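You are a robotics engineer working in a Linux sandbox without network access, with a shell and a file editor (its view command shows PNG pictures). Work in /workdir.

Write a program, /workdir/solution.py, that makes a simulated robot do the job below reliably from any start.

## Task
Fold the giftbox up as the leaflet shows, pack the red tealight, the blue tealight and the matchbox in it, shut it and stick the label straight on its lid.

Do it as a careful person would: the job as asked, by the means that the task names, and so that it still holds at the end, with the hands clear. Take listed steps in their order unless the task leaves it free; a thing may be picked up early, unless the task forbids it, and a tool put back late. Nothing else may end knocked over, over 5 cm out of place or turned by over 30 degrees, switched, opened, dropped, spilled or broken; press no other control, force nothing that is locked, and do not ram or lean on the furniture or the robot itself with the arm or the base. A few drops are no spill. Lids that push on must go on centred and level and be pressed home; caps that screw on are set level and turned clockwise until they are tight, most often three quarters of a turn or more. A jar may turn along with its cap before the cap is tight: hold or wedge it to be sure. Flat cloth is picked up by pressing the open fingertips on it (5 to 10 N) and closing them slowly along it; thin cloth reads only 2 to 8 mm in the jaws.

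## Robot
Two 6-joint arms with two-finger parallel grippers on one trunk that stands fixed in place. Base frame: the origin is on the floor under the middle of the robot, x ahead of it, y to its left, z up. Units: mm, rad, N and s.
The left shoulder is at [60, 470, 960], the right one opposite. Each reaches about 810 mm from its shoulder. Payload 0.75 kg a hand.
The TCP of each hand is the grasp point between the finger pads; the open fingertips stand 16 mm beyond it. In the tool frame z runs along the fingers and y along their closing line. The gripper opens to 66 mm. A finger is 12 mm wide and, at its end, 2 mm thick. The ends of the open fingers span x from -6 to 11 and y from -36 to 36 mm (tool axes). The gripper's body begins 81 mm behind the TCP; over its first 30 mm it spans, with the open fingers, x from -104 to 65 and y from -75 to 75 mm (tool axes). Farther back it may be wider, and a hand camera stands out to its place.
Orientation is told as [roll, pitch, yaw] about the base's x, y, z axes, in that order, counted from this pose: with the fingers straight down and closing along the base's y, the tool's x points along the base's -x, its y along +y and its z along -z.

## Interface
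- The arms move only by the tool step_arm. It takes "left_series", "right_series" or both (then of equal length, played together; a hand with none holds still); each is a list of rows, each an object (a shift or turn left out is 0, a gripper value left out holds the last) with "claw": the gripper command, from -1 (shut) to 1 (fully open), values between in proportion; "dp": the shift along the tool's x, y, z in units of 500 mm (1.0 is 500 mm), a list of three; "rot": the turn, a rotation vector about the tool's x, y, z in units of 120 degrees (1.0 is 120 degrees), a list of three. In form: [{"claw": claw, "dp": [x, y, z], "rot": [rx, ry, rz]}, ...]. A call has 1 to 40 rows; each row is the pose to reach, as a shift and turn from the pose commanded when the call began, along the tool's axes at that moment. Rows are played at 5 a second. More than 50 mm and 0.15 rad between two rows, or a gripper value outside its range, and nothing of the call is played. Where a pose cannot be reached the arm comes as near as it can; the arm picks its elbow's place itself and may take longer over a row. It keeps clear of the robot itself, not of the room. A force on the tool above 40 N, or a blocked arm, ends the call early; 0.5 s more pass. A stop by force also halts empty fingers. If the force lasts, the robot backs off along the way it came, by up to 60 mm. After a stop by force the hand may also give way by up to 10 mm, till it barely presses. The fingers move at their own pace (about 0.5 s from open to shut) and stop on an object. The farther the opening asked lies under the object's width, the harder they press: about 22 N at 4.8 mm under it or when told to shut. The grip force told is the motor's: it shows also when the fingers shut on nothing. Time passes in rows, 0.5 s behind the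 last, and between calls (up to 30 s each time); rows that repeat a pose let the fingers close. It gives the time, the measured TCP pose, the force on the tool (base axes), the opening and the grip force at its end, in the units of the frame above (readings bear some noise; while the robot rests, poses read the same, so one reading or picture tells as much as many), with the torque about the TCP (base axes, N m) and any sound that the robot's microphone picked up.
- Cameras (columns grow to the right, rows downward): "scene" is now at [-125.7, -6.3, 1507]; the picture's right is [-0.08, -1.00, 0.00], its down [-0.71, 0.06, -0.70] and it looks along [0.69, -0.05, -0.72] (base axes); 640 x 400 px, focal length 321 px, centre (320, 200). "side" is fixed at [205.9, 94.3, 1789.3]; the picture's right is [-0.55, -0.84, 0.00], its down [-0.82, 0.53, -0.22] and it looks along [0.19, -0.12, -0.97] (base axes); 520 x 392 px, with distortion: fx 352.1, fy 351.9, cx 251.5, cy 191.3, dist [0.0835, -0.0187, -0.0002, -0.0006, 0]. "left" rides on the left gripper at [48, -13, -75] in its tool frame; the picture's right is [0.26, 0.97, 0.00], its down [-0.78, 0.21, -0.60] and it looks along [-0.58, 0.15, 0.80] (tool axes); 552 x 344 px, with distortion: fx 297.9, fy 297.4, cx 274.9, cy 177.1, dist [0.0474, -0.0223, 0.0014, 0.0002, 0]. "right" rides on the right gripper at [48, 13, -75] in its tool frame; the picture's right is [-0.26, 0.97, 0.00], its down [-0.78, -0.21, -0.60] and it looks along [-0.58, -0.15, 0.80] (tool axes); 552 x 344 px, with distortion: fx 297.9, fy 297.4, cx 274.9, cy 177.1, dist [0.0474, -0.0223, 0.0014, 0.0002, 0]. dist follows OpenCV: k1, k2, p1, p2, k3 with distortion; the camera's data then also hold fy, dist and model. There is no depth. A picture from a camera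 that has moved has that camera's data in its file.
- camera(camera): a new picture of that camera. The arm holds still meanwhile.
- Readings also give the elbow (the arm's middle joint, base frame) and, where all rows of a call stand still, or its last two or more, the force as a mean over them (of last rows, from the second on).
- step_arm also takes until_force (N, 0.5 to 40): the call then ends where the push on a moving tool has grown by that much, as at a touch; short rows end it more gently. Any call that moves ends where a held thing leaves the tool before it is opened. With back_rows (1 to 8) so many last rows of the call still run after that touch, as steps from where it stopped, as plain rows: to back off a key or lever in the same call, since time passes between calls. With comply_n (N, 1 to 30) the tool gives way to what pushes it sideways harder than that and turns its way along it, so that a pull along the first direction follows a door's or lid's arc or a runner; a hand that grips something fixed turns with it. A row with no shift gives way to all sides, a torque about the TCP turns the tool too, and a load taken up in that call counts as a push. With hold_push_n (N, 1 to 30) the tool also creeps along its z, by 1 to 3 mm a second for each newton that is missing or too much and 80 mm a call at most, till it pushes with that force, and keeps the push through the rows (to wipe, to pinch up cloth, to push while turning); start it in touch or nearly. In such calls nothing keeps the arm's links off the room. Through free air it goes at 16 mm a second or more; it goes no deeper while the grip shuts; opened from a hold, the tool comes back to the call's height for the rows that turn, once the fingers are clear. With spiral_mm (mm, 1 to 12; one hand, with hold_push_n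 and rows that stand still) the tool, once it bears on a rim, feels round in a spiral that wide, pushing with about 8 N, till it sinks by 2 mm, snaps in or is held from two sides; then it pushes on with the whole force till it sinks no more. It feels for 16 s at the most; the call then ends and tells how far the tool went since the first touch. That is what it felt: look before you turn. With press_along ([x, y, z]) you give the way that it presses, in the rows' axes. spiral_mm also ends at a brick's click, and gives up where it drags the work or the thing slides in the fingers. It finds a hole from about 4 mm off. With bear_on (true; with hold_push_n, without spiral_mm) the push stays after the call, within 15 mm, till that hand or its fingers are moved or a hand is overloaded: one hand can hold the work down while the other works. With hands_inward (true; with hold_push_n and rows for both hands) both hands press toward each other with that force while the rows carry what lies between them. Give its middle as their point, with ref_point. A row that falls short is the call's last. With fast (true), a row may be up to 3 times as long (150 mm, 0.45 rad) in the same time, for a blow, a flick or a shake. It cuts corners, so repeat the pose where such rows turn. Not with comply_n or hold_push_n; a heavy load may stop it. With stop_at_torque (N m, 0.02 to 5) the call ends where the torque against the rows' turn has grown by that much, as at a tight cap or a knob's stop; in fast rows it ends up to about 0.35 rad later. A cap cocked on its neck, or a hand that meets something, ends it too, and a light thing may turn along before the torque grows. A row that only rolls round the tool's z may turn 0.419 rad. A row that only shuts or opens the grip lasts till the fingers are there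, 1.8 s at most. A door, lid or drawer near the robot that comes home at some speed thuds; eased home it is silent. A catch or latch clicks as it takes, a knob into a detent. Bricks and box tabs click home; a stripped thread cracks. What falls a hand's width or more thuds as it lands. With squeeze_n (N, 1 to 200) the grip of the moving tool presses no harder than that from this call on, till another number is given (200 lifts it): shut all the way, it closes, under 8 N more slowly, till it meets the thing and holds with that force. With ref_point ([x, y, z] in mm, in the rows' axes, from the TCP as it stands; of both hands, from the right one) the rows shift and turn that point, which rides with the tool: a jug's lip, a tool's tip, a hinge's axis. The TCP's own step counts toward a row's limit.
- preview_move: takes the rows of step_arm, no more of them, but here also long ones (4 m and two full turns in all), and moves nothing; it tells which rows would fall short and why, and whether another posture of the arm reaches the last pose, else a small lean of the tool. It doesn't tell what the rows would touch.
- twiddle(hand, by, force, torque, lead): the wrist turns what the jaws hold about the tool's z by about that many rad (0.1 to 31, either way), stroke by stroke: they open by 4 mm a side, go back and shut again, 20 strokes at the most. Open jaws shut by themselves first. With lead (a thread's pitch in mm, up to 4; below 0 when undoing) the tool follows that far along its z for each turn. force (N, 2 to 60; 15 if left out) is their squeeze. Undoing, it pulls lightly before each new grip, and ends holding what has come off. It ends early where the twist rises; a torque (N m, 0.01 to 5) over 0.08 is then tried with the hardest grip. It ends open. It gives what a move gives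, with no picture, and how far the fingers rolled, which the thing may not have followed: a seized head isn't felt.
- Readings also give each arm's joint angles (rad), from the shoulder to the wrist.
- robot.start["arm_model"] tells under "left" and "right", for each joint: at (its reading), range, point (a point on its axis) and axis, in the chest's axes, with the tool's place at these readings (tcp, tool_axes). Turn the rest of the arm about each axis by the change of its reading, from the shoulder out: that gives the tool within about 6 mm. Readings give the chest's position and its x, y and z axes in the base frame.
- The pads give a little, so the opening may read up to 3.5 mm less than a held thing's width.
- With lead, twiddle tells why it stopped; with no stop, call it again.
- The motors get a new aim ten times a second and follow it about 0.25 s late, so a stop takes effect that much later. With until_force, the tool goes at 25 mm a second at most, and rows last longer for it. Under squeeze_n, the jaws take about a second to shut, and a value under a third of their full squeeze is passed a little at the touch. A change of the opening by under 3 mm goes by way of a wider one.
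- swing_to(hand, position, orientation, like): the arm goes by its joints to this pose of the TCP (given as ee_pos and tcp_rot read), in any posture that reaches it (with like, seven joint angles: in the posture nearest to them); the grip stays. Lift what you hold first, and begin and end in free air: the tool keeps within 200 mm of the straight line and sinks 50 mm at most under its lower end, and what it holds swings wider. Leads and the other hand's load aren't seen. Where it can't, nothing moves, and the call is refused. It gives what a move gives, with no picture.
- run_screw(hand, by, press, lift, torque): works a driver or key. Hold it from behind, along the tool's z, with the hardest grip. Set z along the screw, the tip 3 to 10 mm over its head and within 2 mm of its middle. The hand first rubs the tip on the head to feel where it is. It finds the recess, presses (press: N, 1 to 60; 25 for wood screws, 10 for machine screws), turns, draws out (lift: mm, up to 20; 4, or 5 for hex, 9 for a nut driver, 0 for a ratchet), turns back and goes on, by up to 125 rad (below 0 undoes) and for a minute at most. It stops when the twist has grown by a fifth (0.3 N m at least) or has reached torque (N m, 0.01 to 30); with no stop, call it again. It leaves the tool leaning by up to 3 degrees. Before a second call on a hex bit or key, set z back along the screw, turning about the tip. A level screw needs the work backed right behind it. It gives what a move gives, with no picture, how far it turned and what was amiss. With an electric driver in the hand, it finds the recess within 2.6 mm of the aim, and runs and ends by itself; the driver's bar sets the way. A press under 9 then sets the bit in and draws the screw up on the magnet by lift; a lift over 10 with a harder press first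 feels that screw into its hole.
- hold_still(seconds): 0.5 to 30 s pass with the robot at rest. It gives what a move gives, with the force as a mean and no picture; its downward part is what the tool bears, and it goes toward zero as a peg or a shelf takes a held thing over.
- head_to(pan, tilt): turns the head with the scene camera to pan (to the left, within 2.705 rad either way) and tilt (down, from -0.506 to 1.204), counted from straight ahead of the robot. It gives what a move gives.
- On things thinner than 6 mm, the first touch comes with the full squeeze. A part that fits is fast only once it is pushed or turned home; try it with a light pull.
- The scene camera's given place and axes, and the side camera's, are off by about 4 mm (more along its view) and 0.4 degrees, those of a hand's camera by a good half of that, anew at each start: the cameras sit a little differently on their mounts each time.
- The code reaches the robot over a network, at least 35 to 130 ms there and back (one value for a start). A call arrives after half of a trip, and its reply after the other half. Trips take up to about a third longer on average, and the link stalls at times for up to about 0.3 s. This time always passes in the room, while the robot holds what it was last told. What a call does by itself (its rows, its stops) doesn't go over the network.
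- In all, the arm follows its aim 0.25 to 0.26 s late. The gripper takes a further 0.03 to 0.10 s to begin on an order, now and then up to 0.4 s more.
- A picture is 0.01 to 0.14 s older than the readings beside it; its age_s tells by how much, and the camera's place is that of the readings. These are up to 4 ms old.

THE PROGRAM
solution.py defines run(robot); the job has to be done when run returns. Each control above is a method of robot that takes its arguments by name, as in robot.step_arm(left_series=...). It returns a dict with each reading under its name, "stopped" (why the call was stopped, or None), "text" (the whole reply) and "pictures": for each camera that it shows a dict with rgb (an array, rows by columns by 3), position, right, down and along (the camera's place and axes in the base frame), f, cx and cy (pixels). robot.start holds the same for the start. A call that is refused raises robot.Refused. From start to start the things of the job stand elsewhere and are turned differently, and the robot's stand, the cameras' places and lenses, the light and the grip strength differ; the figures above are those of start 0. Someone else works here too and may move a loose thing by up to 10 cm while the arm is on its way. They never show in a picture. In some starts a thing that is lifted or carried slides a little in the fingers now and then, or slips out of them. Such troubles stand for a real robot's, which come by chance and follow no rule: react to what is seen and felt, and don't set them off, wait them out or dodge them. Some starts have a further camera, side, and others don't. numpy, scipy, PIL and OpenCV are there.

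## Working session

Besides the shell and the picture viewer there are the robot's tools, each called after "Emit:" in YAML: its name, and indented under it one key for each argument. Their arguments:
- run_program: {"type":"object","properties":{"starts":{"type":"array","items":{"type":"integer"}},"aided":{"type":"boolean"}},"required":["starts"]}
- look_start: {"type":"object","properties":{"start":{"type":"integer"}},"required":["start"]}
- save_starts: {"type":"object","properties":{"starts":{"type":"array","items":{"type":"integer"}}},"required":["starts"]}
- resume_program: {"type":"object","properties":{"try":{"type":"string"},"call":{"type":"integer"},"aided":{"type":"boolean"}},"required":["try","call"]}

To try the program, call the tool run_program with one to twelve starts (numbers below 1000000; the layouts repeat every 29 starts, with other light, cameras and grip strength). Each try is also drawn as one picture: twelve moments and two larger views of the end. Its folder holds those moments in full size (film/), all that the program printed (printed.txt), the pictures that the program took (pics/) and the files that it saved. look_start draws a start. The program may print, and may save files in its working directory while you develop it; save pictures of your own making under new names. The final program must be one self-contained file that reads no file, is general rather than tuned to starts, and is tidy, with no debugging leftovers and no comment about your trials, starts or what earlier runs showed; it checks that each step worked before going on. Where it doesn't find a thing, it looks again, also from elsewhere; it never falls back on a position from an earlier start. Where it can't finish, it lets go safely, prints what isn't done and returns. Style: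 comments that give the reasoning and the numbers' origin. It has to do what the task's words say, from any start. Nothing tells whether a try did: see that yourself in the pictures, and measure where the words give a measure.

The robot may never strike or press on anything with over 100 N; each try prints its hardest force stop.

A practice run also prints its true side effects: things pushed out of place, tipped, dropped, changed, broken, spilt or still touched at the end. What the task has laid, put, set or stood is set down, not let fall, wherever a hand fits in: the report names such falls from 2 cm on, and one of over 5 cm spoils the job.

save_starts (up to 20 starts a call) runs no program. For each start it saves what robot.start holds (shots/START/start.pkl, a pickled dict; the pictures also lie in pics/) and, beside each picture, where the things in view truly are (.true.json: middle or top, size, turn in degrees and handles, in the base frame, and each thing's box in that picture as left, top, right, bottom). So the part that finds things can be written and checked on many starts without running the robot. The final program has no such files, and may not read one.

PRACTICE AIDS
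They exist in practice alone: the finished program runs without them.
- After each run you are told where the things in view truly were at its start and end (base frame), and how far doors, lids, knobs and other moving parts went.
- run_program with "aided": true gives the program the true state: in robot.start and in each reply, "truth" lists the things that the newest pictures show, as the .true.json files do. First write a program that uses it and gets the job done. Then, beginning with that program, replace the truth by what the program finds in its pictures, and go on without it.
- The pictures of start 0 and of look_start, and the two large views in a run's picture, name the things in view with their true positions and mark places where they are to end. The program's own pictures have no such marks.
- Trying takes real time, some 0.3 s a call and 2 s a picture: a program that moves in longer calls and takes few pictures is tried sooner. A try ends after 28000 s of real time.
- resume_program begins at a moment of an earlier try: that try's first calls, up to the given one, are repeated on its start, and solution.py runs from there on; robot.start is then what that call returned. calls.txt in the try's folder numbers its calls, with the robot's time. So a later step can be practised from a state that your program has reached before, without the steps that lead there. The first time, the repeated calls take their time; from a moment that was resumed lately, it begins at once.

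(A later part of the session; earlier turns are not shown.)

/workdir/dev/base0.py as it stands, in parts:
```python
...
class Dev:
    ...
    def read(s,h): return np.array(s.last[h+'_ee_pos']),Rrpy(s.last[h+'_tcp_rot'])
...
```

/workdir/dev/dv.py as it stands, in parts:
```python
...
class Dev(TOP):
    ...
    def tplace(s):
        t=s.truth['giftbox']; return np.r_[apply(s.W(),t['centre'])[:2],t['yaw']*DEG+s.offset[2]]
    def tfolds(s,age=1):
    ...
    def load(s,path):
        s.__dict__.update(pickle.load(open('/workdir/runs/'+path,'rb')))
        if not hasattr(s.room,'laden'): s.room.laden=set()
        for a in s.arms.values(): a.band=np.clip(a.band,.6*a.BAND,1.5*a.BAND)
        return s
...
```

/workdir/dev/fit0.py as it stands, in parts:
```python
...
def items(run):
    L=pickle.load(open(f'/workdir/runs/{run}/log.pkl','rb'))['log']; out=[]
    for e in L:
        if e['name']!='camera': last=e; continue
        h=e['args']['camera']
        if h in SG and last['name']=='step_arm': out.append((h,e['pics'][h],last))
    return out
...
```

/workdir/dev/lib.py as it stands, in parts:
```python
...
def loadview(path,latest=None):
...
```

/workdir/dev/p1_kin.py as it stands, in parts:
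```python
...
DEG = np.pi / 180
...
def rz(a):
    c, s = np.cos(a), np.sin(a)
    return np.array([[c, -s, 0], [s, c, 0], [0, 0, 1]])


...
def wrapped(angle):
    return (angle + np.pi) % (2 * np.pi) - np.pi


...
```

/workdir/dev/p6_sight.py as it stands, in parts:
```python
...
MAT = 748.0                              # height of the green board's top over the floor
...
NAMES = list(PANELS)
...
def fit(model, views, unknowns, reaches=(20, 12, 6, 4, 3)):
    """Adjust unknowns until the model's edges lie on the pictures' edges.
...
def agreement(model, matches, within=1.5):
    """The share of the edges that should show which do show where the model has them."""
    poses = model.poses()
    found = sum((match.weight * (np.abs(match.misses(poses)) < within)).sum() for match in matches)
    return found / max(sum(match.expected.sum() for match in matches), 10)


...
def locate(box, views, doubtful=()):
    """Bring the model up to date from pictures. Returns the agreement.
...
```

```bash
cd /workdir/dev; cat p6_sight.py
```

```text
# ---------------------------------------------------------------- seeing

MAT = 748.0                              # height of the green board's top over the floor


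def camera_pose(picture):
    axes = Rotation.from_matrix(np.array([picture["right"], picture["down"], picture["along"]]).T)
    return frame(axes.as_matrix(), picture["position"])


def sample(image, uv, border=0):
    """An image's values at the pixel positions uv (rows by columns by 2)."""
    return cv2.remap(image, uv.astype(np.float32), None, cv2.INTER_LINEAR, borderValue=border)


class View:
    """One picture, sorted by colour. `place()` gives the camera's pose by the present calibration.

    log(R B / G^2) hardly changes with light or colour cast: it is 0.35 on the pink card, -0.6 on
    the green mat, 1.3 on the red tealight and 0 on all that is white, grey or black.
    """

    def __init__(self, picture, place):
        self.place = place
        self.lens = np.array([picture["f"], picture.get("fy", picture["f"])])
        self.centre = np.array([picture["cx"], picture["cy"]])
        self.dist = np.array(picture.get("dist", np.zeros(5)), float)
        self.rgb = cv2.GaussianBlur(picture["rgb"].astype(np.float32), (0, 0), 0.7)
        red, green, blue = np.log(self.rgb + 3).transpose(2, 0, 1)
        self.magenta, self.warmth = red + blue - 2 * green, red - blue
        least = np.interp(self.rgb[..., 0], [235, 250], [0.17, 0.06])                   # overexposed card pales
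        self.card = (self.magenta > least) & (self.magenta < 0.8) & (self.rgb[..., 0] > 80)
        self.blind = (self.rgb.max(2) < 95) & (self.magenta > -0.25) & ~self.card       # robot, feeder
        self.mat = self.magenta < -0.3
        # What each pixel says for (1) or against the box showing there; the box has white flowers, but no green.
        self.says = np.where(self.card, 1, np.where(self.mat, -1, -0.3 * ~self.blind)).astype(np.float32)
        self.slope = np.dstack([cv2.Sobel(self.rgb[..., 0], cv2.CV_32F, 1 - k, k) / 8 for k in (0, 1)])

    def pixels(self, points):
        """Where points, given in the camera's axes, show in the picture."""
        x, y = np.moveaxis(np.clip(points[..., :2] / np.maximum(points[..., 2:], 1), -1.6, 1.6), -1, 0)
        k1, k2, p1, p2, k3 = self.dist
        r = np.minimum(x * x + y * y, 1.6)                  # the lens model holds within the picture only
        gain = 1 + r * (k1 + r * (k2 + r * k3))
        return np.stack([x * gain + 2 * p1 * x * y + p2 * (r + 2 * x * x),
                         y * gain + 2 * p2 * x * y + p1 * (r + 2 * y * y)], -1) * self.lens + self.centre

    def project(self, points):
        return self.pixels(apply(inverse(self.place()), points))

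    def rays(self, uv):
        flat = cv2.undistortPoints(((uv - self.centre) / self.lens).reshape(-1, 1, 2), np.eye(3), self.dist)
        return np.c_[flat[:, 0], np.ones(len(flat))]

    def hide(self, solid):
        """Disregard what a convex solid (corners in the camera's axes) covers."""
        points = np.vstack([np.linspace(a, b, 8) for a in solid for b in solid])
        uv = self.pixels(points[points[:, 2] > 8])
        mask = cv2.fillConvexPoly(np.zeros(self.card.shape, np.uint8), cv2.convexHull(uv.astype(np.int32)), 1)
        mask = (cv2.dilate(mask, np.ones((13, 13), np.uint8)) > 0) & (self.rgb.max(2) < 125)
        self.blind |= mask
        self.card &= ~mask
        self.says[mask] = 0

    def find_edges(self, uv, normal, reach, fits):
        """From each point, the way along its normal to the nearest edge that `fits` (nan if none).

        `fits` is given a function that samples an image so many pixels beyond the candidates.
        """
        steps = np.arange(-reach - 1, reach + 2)
        line = uv[:, None] + steps[:, None] * normal[:, None]
        slope = sample(self.slope, line)
        across = np.abs((slope * normal[:, None]).sum(2))
        good = (across > 0.8 * np.linalg.norm(slope, axis=2)) & (across > 1.5 + 0.012 * sample(self.rgb, line)[..., 0])
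        good &= fits(lambda image, by, border=0: sample(image.astype(np.float32), line + by * normal[:, None], border))
        before, peak, after = across[:, :-2], across[:, 1:-1], across[:, 2:]
        good = good[:, 1:-1] & (peak > before) & (peak >= after)
        good &= peak > 0.4 * ndimage.maximum_filter1d(peak * good, 9, axis=1)
        exact = steps[1:-1] + 0.5 * (before - after) / np.minimum(before - 2 * peak + after, -1e-6)
        best = np.where(good, np.abs(exact), np.inf).argmin(1)
        rows = np.arange(len(uv))
        return np.where(good[rows, best], exact[rows, best], np.nan)

    def sight_planes(self, uv, normal):
        """Normals of the planes through the camera and the edges that run through uv."""
        planes = np.cross(self.rays(uv), self.rays(uv + normal @ [[0, 1], [-1, 0]]))
        return planes * self.lens[0] / np.linalg.norm(planes[:, :2], axis=1)[:, None]


def rim_samples():
    """Points 4 mm apart on all panels' rims: the panel's number, the point, the way outward."""
    rows = []
    for number, (_, _, _, outline) in enumerate(PANELS.values()):
        corners = np.array(outline, float)
        for a, b in zip(corners, np.roll(corners, -1, 0)):
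            count = int(np.linalg.norm(b - a) / 4)
            outward = unit([b[1] - a[1], a[0] - b[0]]) if count else np.zeros(2)
            outward *= np.sign(outward @ (a - corners.mean(0)))
            rows += [(number, *(a + (b - a) * (k + 0.5) / count), *outward) for k in range(count)]
    rows = np.array(rows)
    x, y = np.abs(rows[:, 1]), rows[:, 2]
    rows = rows[~((x < 13) & (y < -90)) & ~((x > 210) & (np.abs(y) < 13))]       # the thumb notch, the tabs
    flat = np.zeros(len(rows))
    return rows[:, 0].astype(int), np.c_[rows[:, 1:3], flat], np.c_[rows[:, 3:5], flat]


NAMES = list(PANELS)
RIM_PANEL, RIM_POINT, RIM_OUTWARD = rim_samples()
COARSE_OUTLINES = [np.insert(along_outline(panel[3], 25), 2, CARD / 2, 1) for panel in PANELS.values()]
PANEL_SIDES = [ConvexHull(panel[3]).equations for panel in PANELS.values()]


class Box:
    """The giftbox as last seen: `place` (x, y, yaw) on the mat and the angles of its creases."""

    def __init__(self, place):
        self.place = np.array(place, float)
        self.folds = np.zeros(len(NAMES))

    def __getitem__(self, name):
        return self.folds[NAMES.index(name)]

    def __setitem__(self, name, angle):
        self.folds[NAMES.index(name)] = angle

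    @property
    def angles(self):
        return dict(zip(NAMES, self.folds))

    @property
    def frame(self):
        return frame(rz(self.place[2]), [*self.place[:2], MAT])

    def poses(self):
        return np.array(list(panel_poses(self.angles, self.frame).values()))

    def edges(self, view):
        """Rim points that the view can show: panel, point, pixel, normal, and if card lies behind."""
        poses = inverse(view.place()) @ self.poses()
        R, origin = poses[RIM_PANEL, :3, :3], poses[RIM_PANEL, :3, 3]
        point, outward = np.einsum("nij,nj->ni", R, RIM_POINT) + origin, np.einsum("nij,nj->ni", R, RIM_OUTWARD)
        along = np.cross(R[:, :, 2], outward)
        aside = np.cross(along, point)
        aside *= (np.sign((aside * outward).sum(1) + 1e-9) / np.linalg.norm(aside, axis=1))[:, None]
        # Of the card's two faces, the one whose rim shows farther out makes the edge.
        upper = CARD * ((aside * R[:, :, 2]).sum(1) > 0)[:, None]
        point = point + upper * R[:, :, 2]
        uv = view.pixels(point)
        normal = (view.pixels(point + along) - uv) @ [[0, 1], [-1, 0]]
        length = np.linalg.norm(normal, axis=1)
        normal *= (np.sign(((view.pixels(point + aside) - uv) * normal).sum(1)) / np.maximum(length, 1e-9))[:, None]
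        beyond = point + 2.5 * aside
        first = np.full(len(point), np.inf)                 # depth of the first card on the ray just beyond the rim
        for pose, sides in zip(poses, PANEL_SIDES):
            eye, ray = -pose[:3, 3] @ pose[:3, :3], beyond @ pose[:3, :3]
            share = (CARD / 2 - eye[2]) / np.where(np.abs(ray[:, 2]) < 1e-6, 1e-6, ray[:, 2])
            hit = ((eye[:2] + share[:, None] * ray[:, :2]) @ sides[:, :2].T + sides[:, 2]).max(1) < 0.5
            flush = np.abs(eye[2] + point @ pose[:3, 2] - CARD / 2) < 4      # the card runs on: no edge shows
            first = np.where(hit & (share > 0), np.minimum(first, share * point[:, 2] * ~flush), first)
        keep = (point[:, 2] > 30) & (first > point[:, 2] + 9) & (length * point[:, 2] > 0.25 * view.lens[0])
        keep &= (uv > 5).all(1) & (uv < np.array(view.card.shape[::-1]) - 6).all(1)
        return RIM_PANEL[keep], (RIM_POINT + upper * [0, 0, 1])[keep], uv[keep], normal[keep], np.isfinite(first[keep])

    def cover(self, view):
        """The card-coloured area (mm2) within the box's outline in a picture, less the area that is not."""
        poses, mask = inverse(view.place()) @ self.poses(), np.zeros(view.card.shape, np.uint8)
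        for pose, outline in zip(poses, COARSE_OUTLINES):
            points = apply(pose, outline)
            if (points[:, 2] > 20).sum() > 2:
                cv2.fillPoly(mask, [np.rint(8 * view.pixels(points[points[:, 2] > 20])).astype(np.int32)], 1, shift=3)
        return cv2.sumElems(view.says * mask)[0] * (np.linalg.norm(poses[0, :3, 3]) / view.lens[0]) ** 2

    def match(self, view, reach):
        """Pair the rim points with edges in the picture."""
        panel, point, uv, normal, backed = self.edges(view)
        if not len(uv):
            return Match(view, panel, point, point, np.zeros(0), np.zeros(0), np.zeros(0, bool))

        def fits(at):
            return ((at(view.card, -2.5) > 0.6) & (at(view.blind, 3, 1) < 0.3)
                    & ((at(view.card, 2.5) > 0.5) == backed[:, None]))

        way = view.find_edges(uv, normal, reach, fits)
        hidden = sample(view.blind.astype(np.float32), uv[:, None] + np.array([[-3], [3]]) * normal[:, None]).max(1) > 0.3
        # Card against card shows only by shading, and by either face's rim: it counts for less.
        weight = np.where(backed, 0.3, 1.0)
        planes = view.sight_planes(uv + np.nan_to_num(way)[:, None] * normal, normal)
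        return Match(view, panel, point, planes, weight * np.isfinite(way), weight * ~hidden, backed)


class Match:
    """Model points and the planes of sight that they should lie in."""

    def __init__(self, view, panel, point, planes, weight, expected, backed):
        self.view, self.panel, self.point, self.planes = view, panel, point, planes
        self.weight, self.expected, self.backed = weight, expected, backed

    def misses(self, poses):
        """In pixels."""
        poses = (inverse(self.view.place()) @ poses)[self.panel]
        seen = np.einsum("nij,nj->ni", poses[:, :3, :3], self.point) + poses[:, :3, 3]
        return (seen * self.planes).sum(1) / seen[:, 2]


def fit(model, views, unknowns, reaches=(20, 12, 6, 4, 3)):
    """Adjust unknowns until the model's edges lie on the pictures' edges.

    An unknown is (array, expected value, spread); the array is changed in place, except where
    the spread is 0. Returns the last matches.
    """
    free = [(array, k, mean[k], spread[k]) for array, mean, spread in unknowns for k in np.flatnonzero(spread)]
    for reach in reaches:
        matches = [model.match(view, reach) for view in views]
        # Neighbouring points share their errors, so ten of them count as one of 1 px.
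        weight = np.concatenate([match.weight for match in matches]) / 10

        def misses():
            poses = model.poses()
            return np.concatenate([match.misses(poses) for match in matches])

        miss, slopes = misses(), []
        for array, k, _, spread in free:
            array[k] += 0.01 * spread
            slopes.append((misses() - miss) / 0.01)
            array[k] -= 0.01 * spread
        slopes = np.array(slopes)
        off, step = np.array([(array[k] - mean) / spread for array, k, mean, spread in free]), np.zeros(len(free))
        for scale in np.array([1, 0.5, 0.3, 0.3]) * reach:
            weighted = slopes * weight / (1 + ((miss + step @ slopes) / scale) ** 2)
            step = -np.linalg.solve(weighted @ slopes.T + np.eye(len(free)), weighted @ miss + off)
        for (array, k, _, spread), change in zip(free, step):
            array[k] += change * spread
    return matches


def agreement(model, matches, within=1.5):
    """The share of the edges that should show which do show where the model has them."""
    poses = model.poses()
    found = sum((match.weight * (np.abs(match.misses(poses)) < within)).sum() for match in matches)
    return found / max(sum(match.expected.sum() for match in matches), 10)


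def merit(box, views):
    """How well the pictures bear the model out, in rim points; 100 mm2 of area count as one."""
    poses, total = box.poses(), 0
    for view in views:
        match = box.match(view, 3)
        total += match.weight @ np.maximum(0, 1 - (match.misses(poses) / 2.5) ** 2) - 0.5 * match.expected.sum()
        total += box.cover(view) / 100
    return total


def crease_states():
    """Groups of creases, each with the states from which a search for its angles sets out."""
    groups = {(name,): np.arange(low, high, step)[:, None] for name, low, high, step in (
        ("back", 0, 130, 10), ("front", 0, 130, 14), ("lid", -5, 100, 10), ("tuck", 0, 120, 16))}
    for s in (-1, 1):
        groups.update({((name, s),): np.arange(-40, 125, 16)[:, None] for name in ("front ear", "back ear", "wing")})
        groups[("outer", s), ("top", s), ("inner", s)] = np.array([
            (0, 0, 0), (5, 12, 5), (3, 30, 8), (10, 55, 20), (25, 30, 10), (42, 32, 8), (55, 40, 15), (52, 55, 42),
            (70, 65, 45), (85, 75, 70), (90, 90, 90)])
    return groups


CREASE_STATES = crease_states()


def locate(box, views, doubtful=()):
    """Bring the model up to date from pictures. Returns the agreement.

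    Creases that are `doubtful`, or whose panels do not show where they should, are sought over
    their whole range; another state is believed only if it is clearly better than the expected one.
    """
    def refine(names, reaches):
        spread = np.array([12.0 if name in names else 4.0 * (name != "floor") for name in NAMES])
        return fit(box, views, [(box.place, box.place.copy(), np.array([6, 6, 2.5 * DEG])),
                                (box.folds, box.folds.copy(), spread)], reaches)

    expected = box.place.copy(), box.folds.copy()
    matches = refine(doubtful, (12, 7, 4, 3))
    if agreement(box, matches) < 0.6:
        first = merit(box, views), box.place.copy(), box.folds.copy()
        box.place[:], box.folds[:] = expected
        slide(box, views[0])
        refine(doubtful, (25, 12, 7, 4, 3))
        if merit(box, views) < first[0]:
            _, box.place[:], box.folds[:] = first
    for names, states in CREASE_STATES.items():
        numbers, poses = [NAMES.index(name) for name in names], box.poses()
        shown, due = 0, 0
        for view in views:
            match = box.match(view, 3)
            own = np.isin(match.panel, numbers)
            shown, due = shown + match.weight @ (own & (np.abs(match.misses(poses)) < 2)), due + match.expected @ own
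        if not set(names) & set(doubtful) and shown > 0.5 * due - 3:
            continue
        best = merit(box, views) + 8, box.folds.copy()
        for state in states:
            box.folds[numbers] = state
            fit(box, views, [(box.folds, box.folds.copy(), 8.0 * np.isin(range(len(NAMES)), numbers))], (9, 4))
            best = max(best, (merit(box, views), box.folds.copy()), key=lambda choice: choice[0])
        box.folds[:] = best[1]
    return agreement(box, refine((), (5, 3)))


def slide(box, view):
    """Seek a box that has been moved: slide and turn its shape over the card-coloured part of a picture."""
    points = np.vstack([apply(pose, PANEL_POINTS[name]) for name, pose in panel_poses(box.angles).items()])
    points = points[np.unique(np.floor(points / 22), axis=0, return_index=True)[1]]
    shifts = np.stack(np.meshgrid(*[np.arange(-120, 121, 6)] * 2, [0]), -1).reshape(-1, 1, 3)
    says, best = cv2.GaussianBlur(view.says, (0, 0), 1.5), (-np.inf, None)
    for by in np.arange(-30, 31, 5) * DEG:
        scores = sample(says, view.project(apply(box.frame @ frame(rz(by)), points) + shifts)).mean(1)
        if scores.max() > best[0]:
            best = scores.max(), box.place + [*shifts[scores.argmax(), 0, :2], by]
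    box.place[:] = best[1]


def from_above(view, image, height, x, y, border=0):
    """An image laid on the level plane at `height`: rows follow the base's x, columns its y."""
    grid = np.stack(np.meshgrid(x, y, [height], indexing="ij"), -1)[:, :, 0]
    return sample(image.astype(np.float32), view.project(grid), border)


def find_blank(view):
    """The flat blank, by sliding its shape over the card-coloured part of the table, or None."""
    cell = 4.0
    x, y = np.arange(0, 900, cell), np.arange(-600, 600, cell)
    seen = from_above(view, np.where(view.card, 1, np.where(view.blind, 0, -1)), MAT + CARD, x, y)
    best = (0, None)
    for yaw in np.arange(-180, 180, 4) * DEG:
        shape = np.zeros((141, 141), np.float32)
        for _, _, _, outline in PANELS.values():
            cv2.fillConvexPoly(shape, np.rint(np.array(outline) @ rz(yaw)[1::-1, :2].T / cell + 70).astype(np.int32), 1)
        scores = cv2.matchTemplate(seen, 2 * shape - cv2.dilate(shape, np.ones((9, 9))), cv2.TM_CCORR) / shape.sum()
        row, column = np.unravel_index(scores.argmax(), scores.shape)
        if scores.max() > best[0]:
            best = (scores.max(), (x[row + 70], y[column + 70], yaw))
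    if best[0] < 0.6:
        return None
    box = Box(best[1])
    fit(box, [view], [(box.place, box.place.copy(), np.array([10, 10, 5 * DEG]))], (6, 4, 3, 2))
    return box


def hand_view(arm, picture):
    q = arm.q.copy()
    view = View(picture, lambda: arm.camera_at(q))
    finger = np.maximum(FINGER.corners, [-99, -99, -55]) + [0, arm.opening / 2, 0]
    for side in (1, -1):
        view.hide(apply(inverse(arm.mount), finger * [1, side, 1]))
    return view


def camera_mount(hand, reply):
    """The hand camera's pose in tool axes, as the robot tells it."""
    axes = Rotation.from_euler("xyz", reply[hand + "_tcp_rot"]).as_matrix() @ DOWN
    return frame(axes.T @ camera_pose(reply["pictures"][hand])[:3, :3], [47.8, 12.8 * MIRROR[hand], -74.4])
```

```bash
cd /workdir/dev; cat dv.py; cat dry.py; cat lg.sh; cat vis.py; cat lib.py
```

```text
import pickle, time, sys, types, inspect
np.set_printoptions(linewidth=200,suppress=True,precision=1)
SHORT={'giftbox ':'','right ':'R','left ':'L',' wall':'','outer':'out','inner':'in','front':'f','back':'b',' ear':'ear','lid wing':'wing',' flap':''}
def short(n):
    for a,b in SHORT.items(): n=n.replace(a,b)
    return n
TN={'f':'front','b':'back','lid':'lid','tuck':'tuck'}
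for _s,_c in((-1,'L'),(1,'R')):
    TN.update({_c+'out':('outer',_s),_c+'wall top':('top',_s),_c+'top':('top',_s),_c+'in':('inner',_s),_c+'fear':('front ear',_s),_c+'bear':('back ear',_s),_c+'wing':('wing',_s)})
TOP=[c for c in(globals().get(n) for n in('Job','Labeller','Closer','Packer','Folder')) if c][0]
class Dev(TOP):
    tol=22; use_truth=True; pictures=('scene',); quiet=False; keep=None
    def __init__(s,robot):
        s.n=0; s.truth={}; s.shown={}; s.offset=np.zeros(3); s.worst={}; s.absorb(robot.start); super().__init__(robot)
    def absorb(s,r):
        for t in r.get('truth',[]): s.truth[short(t['name'])]=dict(t,n=s.n)
    def call(s,name,**k):
        r=super().call(name,**k); s.n+=1; s.absorb(r)
        if name=='camera': pickle.dump(dict(n=s.n,looking=getattr(s,'looking',None),laden=set(s.room.laden),where=[f.function for f in inspect.stack(0)[1:7]],things=s.things,pivot=getattr(s,'pivot',None),cam=k['camera'],pic=r['pictures'][k['camera']],arms=s.arms,head=s.head_error,truth=s.truth,box=s.box,offset=s.offset),open('view_%03d.pkl'%s.n,'wb'))
        if r['stopped']:
            open('log.txt','a').write('   STOP %d %s\n'%(s.n,r['stopped'][:110]))
            if not s.quiet or 'left the' not in r['stopped']: s.quiet or print('   STOP',s.n,r['stopped'][:110])
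        for l in r['text'].split('\n'):
            if l.split(':')[0].replace('left_','').replace('right_','') not in('time_s','ee_pos','tcp_rot','contact_force','torque','opening','grasp_force','joint angles','elbow','chest position','chest axes','head pan, tilt','mean force','taken','stops so far') and 'joints allow' not in l and not l.startswith('stopped'): (print if not s.quiet else lambda *a:open('log.txt','a').write(' '.join(map(str,a))+'\n'))('   TEXT',s.n,l[:160])
        return r
    def play(s,paths,*a,**k):
        s.last=list(paths); return super().play(paths,*a,**k)
    def pic(s,*cams):
        for c in cams: s.call('camera',camera=c)
    def tplace(s):
        t=s.truth['giftbox']; return np.r_[apply(s.W(),t['centre'])[:2],t['yaw']*DEG+s.offset[2]]
    def tfolds(s,age=1):
        o={n:s.truth[k]['now'] for k,n in TN.items() if k in s.truth and s.truth[k]['n']>=s.n-age}
        for c in 'LR':
            for k,n,y in((c+'bear','back',46),(c+'fear','front',-46)):
                if TN[k] in o and n not in o and 'pivot' in s.truth[k]:
                    ax=np.array(s.truth[k]['axis']); o[n]=np.degrees(np.arctan2(abs(ax[2]),np.sign(y)*ax[0]*np.sign(ax[2])))
            k=c+'wall top' if c+'wall top' in s.truth else c+'top'; n=TN[c+'out']
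            if TN[k] in o and n not in o and 'pivot' in s.truth[k]:
                t=s.truth['giftbox']; p=rz(-t['yaw']*DEG)@(np.array(s.truth[k]['pivot'])-[*t['centre'][:2],749]); o[n]=np.degrees(np.arctan2(p[2],abs(p[0])-116))
        return {n:a for n,a in o.items() if a<175}
    def changes(s):
        o=[]
        for k,t in s.truth.items():
            if 'now' in t and abs(t['now']-s.shown.get(k,0))>1.5: o.append('%s %.0f'%(k.replace('wall ',''),t['now'])); s.shown[k]=t['now']
        if 'giftbox' in s.truth and s.box is not None:
            d=s.tplace()-s.box.place; d=np.r_[rz(-s.box.place[2])[:2,:2]@d[:2],(d[2]/DEG+180)%360-180]; t=s.truth['giftbox']
            if abs(d).max()>1.2 or t['tilt']: o.append('box off %s t%s'%(d,t['tilt']))
        return ', '.join(sorted(o))
    def note(s,*w,hands=None):
        o='%d %s t%.0f '%(s.n,' '.join(map(str,w)),s.reply['time_s']); B=np.eye(4) if s.box is None else s.box.frame
        for h in hands or getattr(s,'last',[]):
            a=s.arms[h]; o+='%s e%s F%s o%.1f '%(h[0],B[:3,:3].T@-s.miss(h),np.round(B[:3,:3].T@a.force).astype(int),a.opening)
        o+='| '+s.changes(); open('log.txt','a').write(o+'\n')
        if not s.quiet or (w[0].split()[0] in('RETRY','MISHAP','FAR','SLID')): print(o[:230])
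    def sync(s,n0):
        F=s.tfolds(s.n-n0); d=s.tplace()-s.box.place; far=np.abs(d)[:2].max()>8
        if far: s.note('FAR')
        s.box.place[:]=s.tplace(); s.set_folds(F); s.save()
    def look(s,side,target=LOW,doubtful=()):
        s.looking=dict(side=side,target=target,doubtful=doubtful,first=s.n)
        if not s.use_truth: return super().look(side,target,doubtful)
        n0=s.n; s.observe(side,target); s.note('look:',hands=[]); s.sync(n0)
    def glance(s,*hands):
        s.looking=dict(side=0,target=None,doubtful=(),first=s.n)
        if not s.use_truth: return super().glance(*hands)
        n0=s.n; s.pic('scene',*hands); s.note('glance:',hands=[]); s.sync(n0)
    def save(s,name='state'):
        d={k:v for k,v in s.__dict__.items() if k not in('robot','log','reply') and not callable(v)}
        pickle.dump(d,open('%s_%d.pkl'%(name,s.n),'wb'))
    def load(s,path):
        s.__dict__.update(pickle.load(open('/workdir/runs/'+path,'rb')))
        if not hasattr(s.room,'laden'): s.room.laden=set()
        for a in s.arms.values(): a.band=np.clip(a.band,.6*a.BAND,1.5*a.BAND)
        return s
    def W(g):
        c=getattr(g,'pivot',np.array([386.4,-19,0])); return frame(rz(g.offset[2]),c+[*g.offset[:2],0])@frame(p=-c)
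    def tframe(g,k):
        t=g.truth[k]; return g.W()@frame(rz(t['yaw']*DEG),[*t['centre'][:2],t['centre'][2]-t['size'][2]/2])
    def true_things(g):
        T=g.truth
        if 'label' in T: F=g.tframe('label'); g.room.solids['feeder']=apply(frame(F[:3,:3],(*F[:2,3],MAT)),np.vstack([shell((-60,60),(-7,111),(0,75)),shell((-38,38),(-31,0),(70,77))]))
        for k in(RED,BLUE,MATCHBOX):
            if k in T: g.true_thing(k)
    def true_thing(g,k):
        t=g.things.setdefault(k,Thing(k,np.zeros(4))); L=set(g.room.laden); g.room.put(LEFT,t,g.tframe(k)@frame(rz(np.pi/2))); g.room.laden=L
    def find_things(g,view):
        t=g.truth['giftbox']; g.pivot=np.r_[t['centre'][:2],0]; old=g.offset.copy(); g.offset=g.box.place-[*t['centre'][:2],t['yaw']*DEG]; g.offset[2]=(g.offset[2]+np.pi)%(2*np.pi)-np.pi
        g.note('offset',g.offset*[1,1,1/DEG]); g.true_things(); g.label=types.SimpleNamespace(frame=g.tframe('label'))
        x,y=np.arange(200,700,8.),np.arange(0,560,8.); m=from_above(view,view.magenta<-.25,MAT,x,y)>.5
        m=cv2.fillConvexPoly(np.zeros(m.shape,np.uint8),cv2.convexHull(np.argwhere(m)[:,::-1].astype(np.int32)),1)
        i,j=np.nonzero(ndimage.distance_transform_edt(m)*8>30); g.board=np.c_[x[i],y[j]]
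    def look_at_label(g): g.label_views(); g.label.frame=g.tframe('label')
    def look_at_held(g): g.pic(LEFT,RIGHT,'scene'); g.note('label',g.inlabel())
    def inlabel(g):
        F=inverse(frame(rz(g.tplace()[2]),[*g.tplace()[:2],MAT]))@g.tframe('label'); return '%s yaw %.1f tilt %s size %s'%(F[:3,3],np.arctan2(F[1,0],F[0,0])/DEG,g.truth['label']['tilt'],g.truth['label']['size'])
    def look_at(g,t):
        g.pic(LEFT); k=t.name
        if g.truth[k]['n']<g.n: return False
        g.true_thing(k); return True
    def look_at_load(g,t,grip):
        g.pic(LEFT); want=g.arms[LEFT].pose@inverse(grip); d=g.tframe(t.name)[:3,3]-want[:3,3]
        g.note('SLID' if np.abs(d).max()>4 else 'load',t.name,g.arms[LEFT].pose[:3,:3].T@d,'tilt',g.truth[t.name]['tilt'])
        return shifted(grip,-want[:3,:3].T@d) if np.abs(d).max()>4 else grip
    def inbox(g):
        B=frame(rz(g.tplace()[2]),[*g.tplace()[:2],MAT])
        for k in g.things:
            F=inverse(B)@g.tframe(k); print('   ',k,F[:3,3],'yaw %.0f tilt'%(np.arctan2(F[1,0],F[0,0])/DEG),g.truth[k]['tilt'],'age',g.n-g.truth[k]['n'])
def gaps(g,hand,T,o,angles,name=None):
    out={}; P=panel_poses(angles,g.box.frame); C={n:apply(P[n],PANEL_POINTS[n]) for n in P}
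    C['other']=g.room.obstacles(hand,box=False,without=list(g.room.solids)); C.update(g.room.solids)
    for n,p in C.items():
        p=((p-T[:3,3])@T[:3,:3]).astype(np.float32); p=p[(np.abs(p-[-20,0,-100])<[115,100,140]).all(1)]
        if len(p): out[n]=min(body_distance(hand,p).min(),99 if name and n in name else finger_distance(p,o).min())-1
    pts=apply(T,hand_shell(hand,o)); out['deck']=np.max(pts[:,::2]-DECK,axis=1).min()-10; out['mat']=pts[:,2].min()-MAT
    out['strain']=10-10*strain(g.arms[hand],T)
    return out
def overlay(model,view,reach=3,S=1.0,flip=False):
    im=cv2.resize(view.rgb.clip(0,255).astype(np.uint8)[:,:,::-1],None,fx=S,fy=S,interpolation=cv2.INTER_CUBIC)
    _,_,uv,_,backed=model.edges(view); m=model.match(view,reach); ok=(m.weight>0)&(abs(m.misses(model.poses()))<1.5)
    for p,b,o,e in zip(uv,backed,ok,m.expected):
        c=(128,128,128) if not e else ((255,255,0) if b else (0,255,255)) if o else ((255,0,0) if b else (0,0,255))
        cv2.circle(im,tuple(np.round(((p+.5)*S-.5)*8).astype(int)),8,c,-1,cv2.LINE_AA,3)
    return im[::-1,::-1].copy() if flip else im
def tile(ims,cols,out='/workdir/pics/a.png'):
    H=max(i.shape[0] for i in ims);W=max(i.shape[1] for i in ims); M=np.zeros((H*((len(ims)+cols-1)//cols),W*cols,3),np.uint8)
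    for k,i in enumerate(ims): M[k//cols*H:k//cols*H+i.shape[0],k%cols*W:k%cols*W+i.shape[1]]=i
    cv2.imwrite(out,M)
_cm=camera_mount
def camera_mount(hand,reply): return _cm(hand,reply) if hand in reply['pictures'] else None
_m=types.ModuleType('devsol'); sys.modules['devsol']=_m
for _k,_v in list(globals().items()):
    if isinstance(_v,type) and _v.__module__==globals().get('__name__','builtins'): _v.__module__='devsol'; setattr(_m,_k,_v)
exec(open('/workdir/dev/lib.py').read())
SKIP=('move','do','sweep','approach','withdraw','travel','pin','press','unpin','pinch','tilt','<module>','dry','script','rest','<lambda>','play')
class Dry(Dev):
    """kinematic dry run: worst strain and gaps by step"""
    rows=0
    def call(s,name,**k): s.rows+=5*k.get('seconds',0); return s.reply
    def swing(s,h,T,push=None): s.arms[h].goal=T; s.arms[h].adrift=False
    def settle(s,*a,**k): s.rows+=4
    def view(s,c): pass
    def look(s,side,target=LOW,doubtful=()): s.observe(side,target)
    def glance(s,*a): pass
    def note(s,*a,**k):
        if a[0] in('MISHAP','RETRY'): print(a)
    def play(s,paths,*a,**k):
        f=sys._getframe(1); names=[]
        while f: names.append((f.f_code.co_name,f.f_lineno)); f=f.f_back
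        step=[n for n in names if n[0] not in SKIP]
        tag='%s:%d'%step[0]+(' %s:%d'%step[2]+' %s:%d'%step[3] if step[0][0]=='observe' and len(step)>3 else '') if step else 'top'
        trav=any(n[0]=='travel' for n in names); s.rows+=2.5+max(map(len,paths.values()))
        for h,path in paths.items():
            for T,c,_ in path[::2]+path[-1:]:
                G=gaps(s,h,T,33*(c+1),s.box.angles)
                for n,d in G.items():
                    if n in PANELS and not (trav or s.boxgaps): continue
                    if n=='mat' or 'unpin' in [q[0] for q in names]: continue
                    if d<(5 if n=='strain' else 4 if n in PANELS else s.limit):
                        k=(tag,h[0],n); s.worst[k]=min(s.worst.get(k,99),d)
            a=s.arms[h]; a.goal,a.claw,a.push=path[-1]; a.q=a.reading_for(a.goal)
def dry(script,x,y,limit=10,boxgaps=False,feeder=305,yaw=-90):
    class Fake: Refused=KeyError
    f=Fake(); f.start=pickle.load(open('/workdir/shots/4/start.pkl','rb')); g=Dry(f); g.limit=limit; g.boxgaps=boxgaps
    g.room.box=Box((x,y,yaw*DEG))
    for a in g.arms.values(): a.adrift=False
    g.label=types.SimpleNamespace(frame=frame(AHEAD,(x+54,y-feeder-60,823)))
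    g.room.solids['feeder']=apply(frame(AHEAD,(x+54,y-feeder-60,MAT)),np.vstack([shell((-60,60),(-7,111),(0,75)),shell((-38,38),(-31,0),(70,77))]))
    for h in HANDS: g.rest(h)
    g.worst={}; t=time.process_time(); script(g)
    print((x,y),'time %.0f cpu %.0f'%(g.rows/5,time.process_time()-t),'; '.join('%s %s %s %.0f'%(*k,d) for k,d in g.worst.items()))
    return g
#!/bin/bash
# lg.sh run from to
awk -v a=$2 -v b=$3 '{n=$1; if($1=="TEXT"||$1=="STOP")n=$2; if(n>=a&&n<=b)print}' /workdir/runs/$1/log.txt | grep -v " cal \|look: t[0-9]* .*| $" | cut -c1-${4:-175}
exec(open('/workdir/dev/lib.py').read())
import copy
def looks(pattern):
    """groups of consecutive dumps: prior box, true box, views"""
    for run in sorted(glob.glob('/workdir/runs/'+pattern)):
        fs=sorted(glob.glob(run+'/view_*.pkl'),key=lambda f:int(f.split('_')[-1][:-4])); groups=[]
        for f in fs:
            n=int(f.split('_')[-1][:-4])
            if groups and n==groups[-1][-1][0]+1: groups[-1].append((n,f))
            else: groups.append([(n,f)])
        for G in groups:
            D=[loadview(f) for n,f in G]
            if 'where' in D[0]: D=[d for d in D if any(w in d['where'] for w in('look','observe'))]
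            if not D or D[-1]['box'] is None or not any(d['cam']=='scene' for d in D) or 'giftbox' not in D[-1]['truth']: continue
            d=D[-1]; g=Dev.__new__(Dev); g.truth=d['truth']; g.offset=d['offset']; g.n=max(t['n'] for t in d['truth'].values())
            if d.get('pivot') is not None: g.pivot=d['pivot']
            true=copy.deepcopy(d['box']); true.place[:]=g.tplace(); F=g.tfolds(len(D)-1)
            for n,a in F.items(): true[n]=a
            yield types.SimpleNamespace(tag='%s/%d'%(run.split('/')[-1].replace('_start','s'),G[-1][0]),prior=d['box'],true=true,fresh=list(F),views=[x['view'] for x in D],cams=[x['cam'] for x in D],tilt=d['truth']['giftbox']['tilt'],where=d.get('where'),dump=d)
def sn(n): return n[:2] if isinstance(n,str) else 'LR'[n[1]>0]+''.join(w[0] for w in n[0].split())+(n[0][1] if ' ' not in n[0] else '')
def diff(b,L,tol=4):
    d=b.place-L.true.place; d=np.r_[rz(-L.true.place[2])[:2,:2]@d[:2],d[2]/DEG]
    return '%s '%d+' '.join('%s %.0f/%.0f'%(sn(n),b[n],L.true[n]) for n in L.fresh if abs(b[n]-L.true[n])>tol)
import glob,os
for _f in sorted(glob.glob("/workdir/dev/p[0-9a-z]_*.py"))+["/workdir/dev/dv.py"]: exec(compile(open(_f).read(),_f,'exec'))
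def draw(scenes,out='/workdir/pics/a.png',views=((0,0),(90,0),(0,90)),S=1.0,size=(380,300),centre=(0,30,90)):
    """scenes: list of (angles,[(hand,T,opening)],extra convex list). views: (azimuth,elevation)"""
    cols=[]
    for sc in scenes:
        angles,hands=sc[:2]; extra=sc[2] if len(sc)>2 else []
        row=[]
        for az,el in views:
            V=rx((el-90)*DEG)@rz(-az*DEG)   # x right, y up, z toward viewer
            im=np.full((size[1],size[0],3),255,np.uint8); polys=[]
            for n,T in panel_poses(angles).items():
                P=apply(T,np.c_[np.array(PANELS[n][3],float),np.ones(len(PANELS[n][3]))]); polys.append((P,(200,170,255),False))
            for h,T,o in hands:
                f=FINGER.corners+[0,o/2,0]
                for c in [f,f*[1,-1,1]]+[b.corners for b in BODY[h]]: polys.append((apply(T,c),(150,150,150) if h==LEFT else (200,140,90),True))
            for c in extra: polys.append((c,(120,200,120),True))
            for P,col,hull in sorted(polys,key=lambda p:(p[0].mean(0)@V[2])):
                q=((P-centre)@V.T)[:,:2]*[S,-S]+np.array(size)/2; q=np.round(q*8).astype(np.int32)
                if hull: q=cv2.convexHull(q)
                ov=im.copy(); cv2.fillPoly(ov,[q],col,shift=3); im=cv2.addWeighted(ov,.55,im,.45,0); cv2.polylines(im,[q],True,(40,40,40),1,cv2.LINE_AA,3)
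            cv2.rectangle(im,(0,0),(size[0]-1,size[1]-1),(0,0,0)); row.append(im)
        cols.append(np.hstack(row))
    cv2.imwrite(out,np.vstack(cols))
def loadview(path,latest=None):
    d=pickle.load(open(path,'rb')); 
    if d['cam'] in HANDS:
        arm=d['arms'][d['cam']]
        if latest is not None: arm.error=latest['arms'][d['cam']].error
        d['view']=hand_view(arm,d['pic'])
    else:
        G=camera_pose(d['pic']); e=d['head']; d['view']=View(d['pic'],lambda:G@frame(turn(e[:3]),e[3:]))
    return d
def offline(start=4,state=None):
    class Fake: pass
    f=Fake(); f.start=pickle.load(open('/workdir/shots/%d/start.pkl'%start,'rb')); g=Dev(f)
    if state: g.load(state)
    return g
```

```bash
cd /workdir/runs; ls 098_start6 | head -20; ls 098_start6/film; grep -n "front ear\|fold_ear\|crease_flap" 098_start6/log.txt | head; tail -32 098_start6/log.txt | cut -c1-170
```

```text
calls.txt
film
film.png
log.txt
pics
printed.txt
solution.py
state_112.pkl
state_141.pkl
state_170.pkl
state_183.pkl
state_204.pkl
state_228.pkl
state_241.pkl
state_247.pkl
state_261.pkl
state_273.pkl
state_290.pkl
state_304.pkl
state_318.pkl
00_0s.png
01_32s.png
02_81s.png
03_113s.png
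04_163s.png
05_234s.png
06_321s.png
07_509s.png
08_554s.png
09_635s.png
10_715s.png
11_752s.png
30:93 ok crease_flap -1 [31, 9] t163 l e[0.2 0.4 0.3] F[3 3 0] o66.1 | 
55:228 ok fold_ear -1 [85] t509 l e[-1.1 -0.8 -2.1] F[-1 -4 -1] o65.9 | 
59:241 ok fold_ear -1 [79] t547 l e[-0.2  0.3 -2.2] F[-2 -4 -1] o66.0 | 
63:261 ok fold_ear 1 [85] t602 r e[-0.5  0.4 -0.1] F[-4  4 -1] o66.0 | 
66:273 ok fold_ear 1 [89] t639 r e[-0.2 -0.7  0.8] F[-2  1 -1] o65.9 | 
71:290 RETRY crease_flap 1 [0, 0] t678 r e[-0.2 -0.3  1.7] F[-4  5 -1] o65.9 | 
76:304 RETRY crease_flap 1 [0, 0] t715 r e[-1.3  1.2 -0.1] F[-4  3 -1] o65.3 | 
81:318 RETRY crease_flap 1 [0, 0] t752 r e[-0.1  0.1  0. ] F[-3  3 -1] o66.0 | 
197 back held t429 l e[2.9 1.  4.6] F[0 0 9] o0.0 | Lbear -28, Rbear -28, b 153
204 look: t448 l e[ 0.3 -1.1 -2.8] F[-1 -4 -1] o66.1 | Rbear -14, box off [ 0.1 -3.   1. ] t0
204 ok raise_back -1 [92] t448 l e[ 0.3 -1.1 -2.8] F[-1 -4 -1] o66.1 | 
221 ear held t493 l e[-2.3 -1.5 -4.3] F[0 0 2] o0.0 | Lbear 143, b 72
228 look: t509 l e[-1.1 -0.8 -2.1] F[-1 -4 -1] o65.9 | Lbear 85, b 80
228 ok fold_ear -1 [85] t509 l e[-1.1 -0.8 -2.1] F[-1 -4 -1] o65.9 | 
234 ear held t535 l e[-25.   14.5   0.2] F[-20  -6  12] o0.0 | Lfear 107, box off [ 6.  9. -4.] t0
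241 look: t547 l e[-0.2  0.3 -2.2] F[-3 -4 -1] o66.0 | Lfear 79, box off [ 6.  9. -4.] t0, f 77
241 FAR t547 l e[-0.2  0.3 -2.2] F[-3 -4 -1] o66.0 | box off [ 6.  9. -4.] t0
241 ok fold_ear -1 [79] t547 l e[-0.2  0.3 -2.2] F[-2 -4 -1] o66.0 | 
247 look: t554 r e[-0.3  0.6  1.2] F[-3  5 -1] o66.2 | 
254 ear held t586 r e[ 1.1 -1.5 -2.8] F[1 0 2] o0.0 | Rbear 143
261 look: t602 r e[-0.5  0.4 -0.1] F[-4  4 -1] o66.0 | Rbear 85
261 ok fold_ear 1 [85] t602 r e[-0.5  0.4 -0.1] F[-4  4 -1] o66.0 | 
266 ear held t628 r e[-0.4  1.5 -0.5] F[ 5 -2  1] o0.0 | Rfear 149, f 84
273 look: t639 r e[-0.2 -0.7  0.8] F[-2  1 -1] o65.9 | Rfear 89, f 79
273 ok fold_ear 1 [89] t639 r e[-0.2 -0.7  0.8] F[-2  1 -1] o65.9 | 
281 under t653 r e[1.8 0.8 0.9] F[ 7 -4 10] o65.9 | 
282 lifted t655 r e[ 1.1  0.9 -0.5] F[ 0  0 -4] o38.2 | 
284 creased t666 r e[-1.1 -0.4 -0.9] F[ 4 -2  2] o20.9 | 
290 look: t678 r e[-0.2 -0.3  1.7] F[-4  5 -1] o65.9 | 
290 RETRY crease_flap 1 [0, 0] t678 r e[-0.2 -0.3  1.7] F[-4  5 -1] o65.9 | 
295 under t690 r e[1.9 0.  1. ] F[ 6 -3  6] o65.9 | 
296 lifted t692 r e[ 0.7  1.5 -0.6] F[ 1  0 -3] o37.7 | 
298 creased t702 r e[-0.8  0.3 -0.4] F[ 3 -1  2] o20.3 | 
304 look: t715 r e[-1.3  1.2 -0.1] F[-4  3 -1] o65.3 | 
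304 RETRY crease_flap 1 [0, 0] t715 r e[-1.3  1.2 -0.1] F[-4  3 -1] o65.3 | 
309 under t726 r e[2.1 0.3 0.5] F[ 7 -4 11] o65.3 | 
310 lifted t728 r e[ 0.1  0.2 -0. ] F[-1  0 -2] o38.3 | 
312 creased t739 r e[-0.8 -0.9 -1. ] F[ 4 -2  2] o20.0 | 
318 look: t752 r e[-0.1  0.1  0. ] F[-3  3 -1] o66.0 | 
318 RETRY crease_flap 1 [0, 0] t752 r e[-0.1  0.1  0. ] F[-3  3 -1] o66.0 | 
```

```bash
cd /workdir/runs; for s in 5 14 16 12 1 25 8 6 28; do echo "== $s"; grep -B3 "crease_flap" 098_start$s/log.txt | grep "under\|lifted\|crease_flap" | cut -c1-120 | head -9 | awk '{printf "%s\n",$0}' | grep -v "lifted" ; done; grep -h "offset" 098_start{6,28,5,14}/log.txt | cut -c1-60
```

```text
== 5
91 ok crease_flap -1 [29, 8] t160 l e[-0.8 -0.  -1. ] F[-1 -4  0] o66.2 | 
303 ok crease_flap 1 [31, 6] t691 r e[ 0.4  0.8 -1.8] F[ 2 -5  0] o65.7 | 
== 14
93 ok crease_flap -1 [31, 7] t162 l e[-0.2  0.5  0.3] F[-1 -3  0] o65.9 | 
314 ok crease_flap 1 [32, 7] t706 r e[ 0.6 -0.  -1. ] F[ 2 -3  0] o65.9 | 
== 16
96 ok crease_flap -1 [29, 8] t170 l e[-1.3  0.1 -0.8] F[-2 -3  0] o65.6 | 
304 ok crease_flap 1 [32, 7] t700 r e[ 1.9  2.8 -0.3] F[ 3 -4  0] o65.6 | 
== 12
94 ok crease_flap -1 [30, 5] t162 l e[ 0.   0.3 -1.3] F[-1 -4  0] o66.0 | 
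291 ok crease_flap 1 [33, 3] t679 r e[-0.3  0.5  4.1] F[ 1 -2 -2] o65.5 | 
== 1
90 ok crease_flap -1 [28, 9] t162 l e[-0.7  0.5 -1. ] F[-1 -4  0] o66.3 | 
280 ok crease_flap 1 [30, 10] t685 r e[-0.9 -0.2 -0.5] F[ 3 -4 -1] o65.9 | 
== 25
92 ok crease_flap -1 [28, 9] t162 l e[-0.7  0.  -0.1] F[4 3 0] o65.4 | 
304 ok crease_flap 1 [30, 8] t690 r e[-0.7  0.2 -1. ] F[ 1 -2  0] o65.8 | 
== 8
110 ok crease_flap -1 [30, 8] t188 l e[0.3 0.5 0.9] F[ 0 -1 -3] o65.8 | 
334 ok crease_flap 1 [31, 8] t767 r e[ 0.4 -0.1 -1.5] F[ 1 -4  0] o65.7 | 
== 6
93 ok crease_flap -1 [31, 9] t163 l e[0.2 0.4 0.3] F[3 3 0] o66.1 | 
290 RETRY crease_flap 1 [0, 0] t678 r e[-0.2 -0.3  1.7] F[-4  5 -1] o65.9 | 
304 RETRY crease_flap 1 [0, 0] t715 r e[-1.3  1.2 -0.1] F[-4  3 -1] o65.3 | 
318 RETRY crease_flap 1 [0, 0] t752 r e[-0.1  0.1  0. ] F[-3  3 -1] o66.0 | 
== 28
113 ok crease_flap -1 [32, 7] t182 l e[-0.6 -1.2  0.8] F[ 3  2 -1] o66.0 | 
353 RETRY crease_flap 1 [0, 0] t756 r e[-0.9  1.1  1.1] F[-4  3 -1] o65.9 | 
370 RETRY crease_flap 1 [0, 0] t796 r e[-0.4 -0.   0.9] F[-4  3 -1] o66.0 | 
385 RETRY crease_flap 1 [0, 0] t835 r e[0.  1.1 1.2] F[-4  3 -1] o65.9 | 
9 offset [12.9 -5.5  0. ] t12 r e[-7.4  1.4  0.3] F[-8 -1  6
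30 offset [13.  -5.5  0. ] t46 r e[-8.   1.  -0.3] F[-6  0 -
50 offset [13.  -5.5  0. ] t82 r e[-0.   0.3  1.1] F[1 3 0] 
9 offset [-6.5  1.4  0. ] t13 r e[-7.5  2.6  0.8] F[-7  2  5
30 offset [-6.4  1.4  0. ] t47 r e[-8.2  1.1  0.1] F[-7  0 -
51 offset [-6.4  1.3  0. ] t85 r e[-9.7  2.4  0.1] F[-7  3 -
9 offset [-1.9 11.2  0.3] t12 r e[-7.2  2.2  0.3] F[-8  0  5
30 offset [-2.  11.2  0.3] t46 r e[-7.8  0.9 -0.2] F[-6  2 -
52 offset [-1.9 11.   0.3] t85 r e[-16.8   5.8   2.4] F[-14 
9 offset [-12.9  -3.    0.1] t12 r e[-14.7   1.3   3. ] F[-1
30 offset [-13.   -3.    0.1] t47 r e[-14.9   0.5   1.2] F[-
51 offset [-13.   -2.9   0.1] t85 r e[-5.5  0.2  0.8] F[-5  
```

```bash
cd /workdir/dev; cat > vis.py <<'EOF'
exec(open('/workdir/dev/lib.py').read())
import copy
def dumps(run):
    return sorted(glob.glob('/workdir/runs/'+run+'/view_*.pkl'),key=lambda f:int(f.split('_')[-1][:-4]))
def looks(pattern,lo=0,hi=9999):
    """groups of dumps of one look: prior box, true box, views"""
    for run in sorted(glob.glob('/workdir/runs/'+pattern)):
        groups={}
        for f in dumps(run.split('/')[-1]):
            n=int(f.split('_')[-1][:-4])
            if not lo-12<=n<=hi: continue
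            d=pickle.load(open(f,'rb'))
            if d['looking'] and ('observe' in d['where'] or 'glance' in d['where']): groups.setdefault(d['looking']['first'],[]).append(f)
        for first,G in groups.items():
            D=[loadview(f) for f in G]; d=D[-1]
            if d['n']<lo or not any(x['cam']=='scene' for x in D): continue
            g=Dev.__new__(Dev); g.truth=d['truth']; g.offset=d['offset']; g.n=d['n']; g.pivot=d['pivot']
            true=copy.deepcopy(d['box']); true.place[:]=g.tplace(); F=g.tfolds(d['n']-first)
            for n,a in F.items(): true[n]=a
            D.sort(key=lambda x:x['cam']!='scene')
            yield types.SimpleNamespace(tag='%s/%d'%(run.split('/')[-1].replace('_start','s'),d['n']),prior=d['box'],true=true,fresh=list(F),views=[x['view'] for x in D],cams=[x['cam'] for x in D],tilt=d['truth']['giftbox']['tilt'],where=d.get('where'),dump=d,**d['looking'])
def sn(n): return n[:2] if isinstance(n,str) else 'LR'[n[1]>0]+''.join(w[0] for w in n[0].split())+(n[0][1] if ' ' not in n[0] else '')
def diff(b,L,tol=4):
    d=b.place-L.true.place; d=np.r_[rz(-L.true.place[2])[:2,:2]@d[:2],wrapped(d[2])/DEG]
    return '%s '%d+' '.join('%s %.0f/%.0f'%(sn(n),b[n],L.true[n]) for n in L.fresh if abs(b[n]-L.true[n])>tol)
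EOF
cat > t.py <<'EOF'
exec(open('/workdir/dev/vis.py').read())
for run,lo,hi in (('098_start6',240,295),('098_start28',290,360),('098_start5',260,305)):
  for L in looks(run,lo,hi):
    b=copy.deepcopy(L.true)
    # hand views alone, with a free height
    z=np.zeros(1)
    class M(Box):
        @property
        def frame(s): return frame(rz(s.place[2]),[*s.place[:2],MAT+z[0]])
    m=M(b.place); m.folds[:]=b.folds
    ms=fit(m,L.views[1:],[(m.place,m.place.copy(),np.array([8,8,3*DEG])),(z,z.copy(),np.array([5.])),(m.folds,m.folds.copy(),4.0*(np.arange(len(NAMES))>0))],(12,7,4,3,3))
    t=time.time(); b=copy.deepcopy(L.prior); a=locate(b,L.views,L.doubtful)
    print(L.tag,L.side,'hand',diff(m,L,99),'z',z,'%.2f'%agreement(m,ms),'| locate %.2f'%a,diff(b,L,6),'%.1fs'%(time.time()-t))
EOF
python3 t.py
```

```text
098s6/241 -1 hand [-0.8  0.1 -0.1]  z [-2.1] 0.83 | locate 0.74 [-1.5 -0.4 -0.1]  0.9s
098s6/247 1 hand [-0.2  0.5 -0.1]  z [-0.] 0.87 | locate 0.83 [-0.3  0.5 -0.1]  0.3s
098s6/261 1 hand [ 0.2  0.2 -0.2]  z [-0.3] 0.86 | locate 0.84 [ 0.3  0.1 -0.2]  0.8s
098s6/273 1 hand [ 0.1  0.2 -0.2]  z [0.2] 0.84 | locate 0.85 [-0.1  0.1 -0.2]  0.9s
098s6/290 1 hand [ 0.1  0.5 -0.2]  z [-0.3] 0.84 | locate 0.84 [ 0.2  0.5 -0.2] Rto 12/-0 Rin -8/0 0.9s
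098s28/300 -1 hand [-0.7 -0.5  0.5]  z [-1.5] 0.88 | locate 0.85 [-1.1 -0.5  0.5]  0.9s
098s28/306 1 hand [-0.5  0.4  0.4]  z [-1.2] 0.90 | locate 0.85 [-0.1  0.5  0.4]  0.3s
098s28/326 1 hand [0.  0.9 0.2]  z [-1.3] 0.87 | locate 0.82 [0.5 0.8 0.2] Rbe 145/87 0.8s
098s28/339 1 hand [-0.2  0.1  0.1]  z [-1.5] 0.87 | locate 0.82 [ 0.1 -0.   0.1]  0.8s
098s28/353 1 hand [-0.2 -0.1  0.2]  z [-1.4] 0.86 | locate 0.83 [0.1 0.  0.1] Rto 15/-0 Rin -8/0 0.8s
098s5/275 1 hand [-0.7  0.3 -0.6]  z [-0.2] 0.84 | locate 0.86 [-0.4  0.3 -0.5]  0.8s
098s5/287 1 hand [-1.   0.5 -0.6]  z [-0.2] 0.81 | locate 0.85 [-0.7  0.5 -0.6]  0.9s
098s5/303 1 hand [-0.8  1.3 -0.7]  z [-0.2] 0.83 | locate 0.84 [-0.3  1.2 -0.6]  0.8s
```

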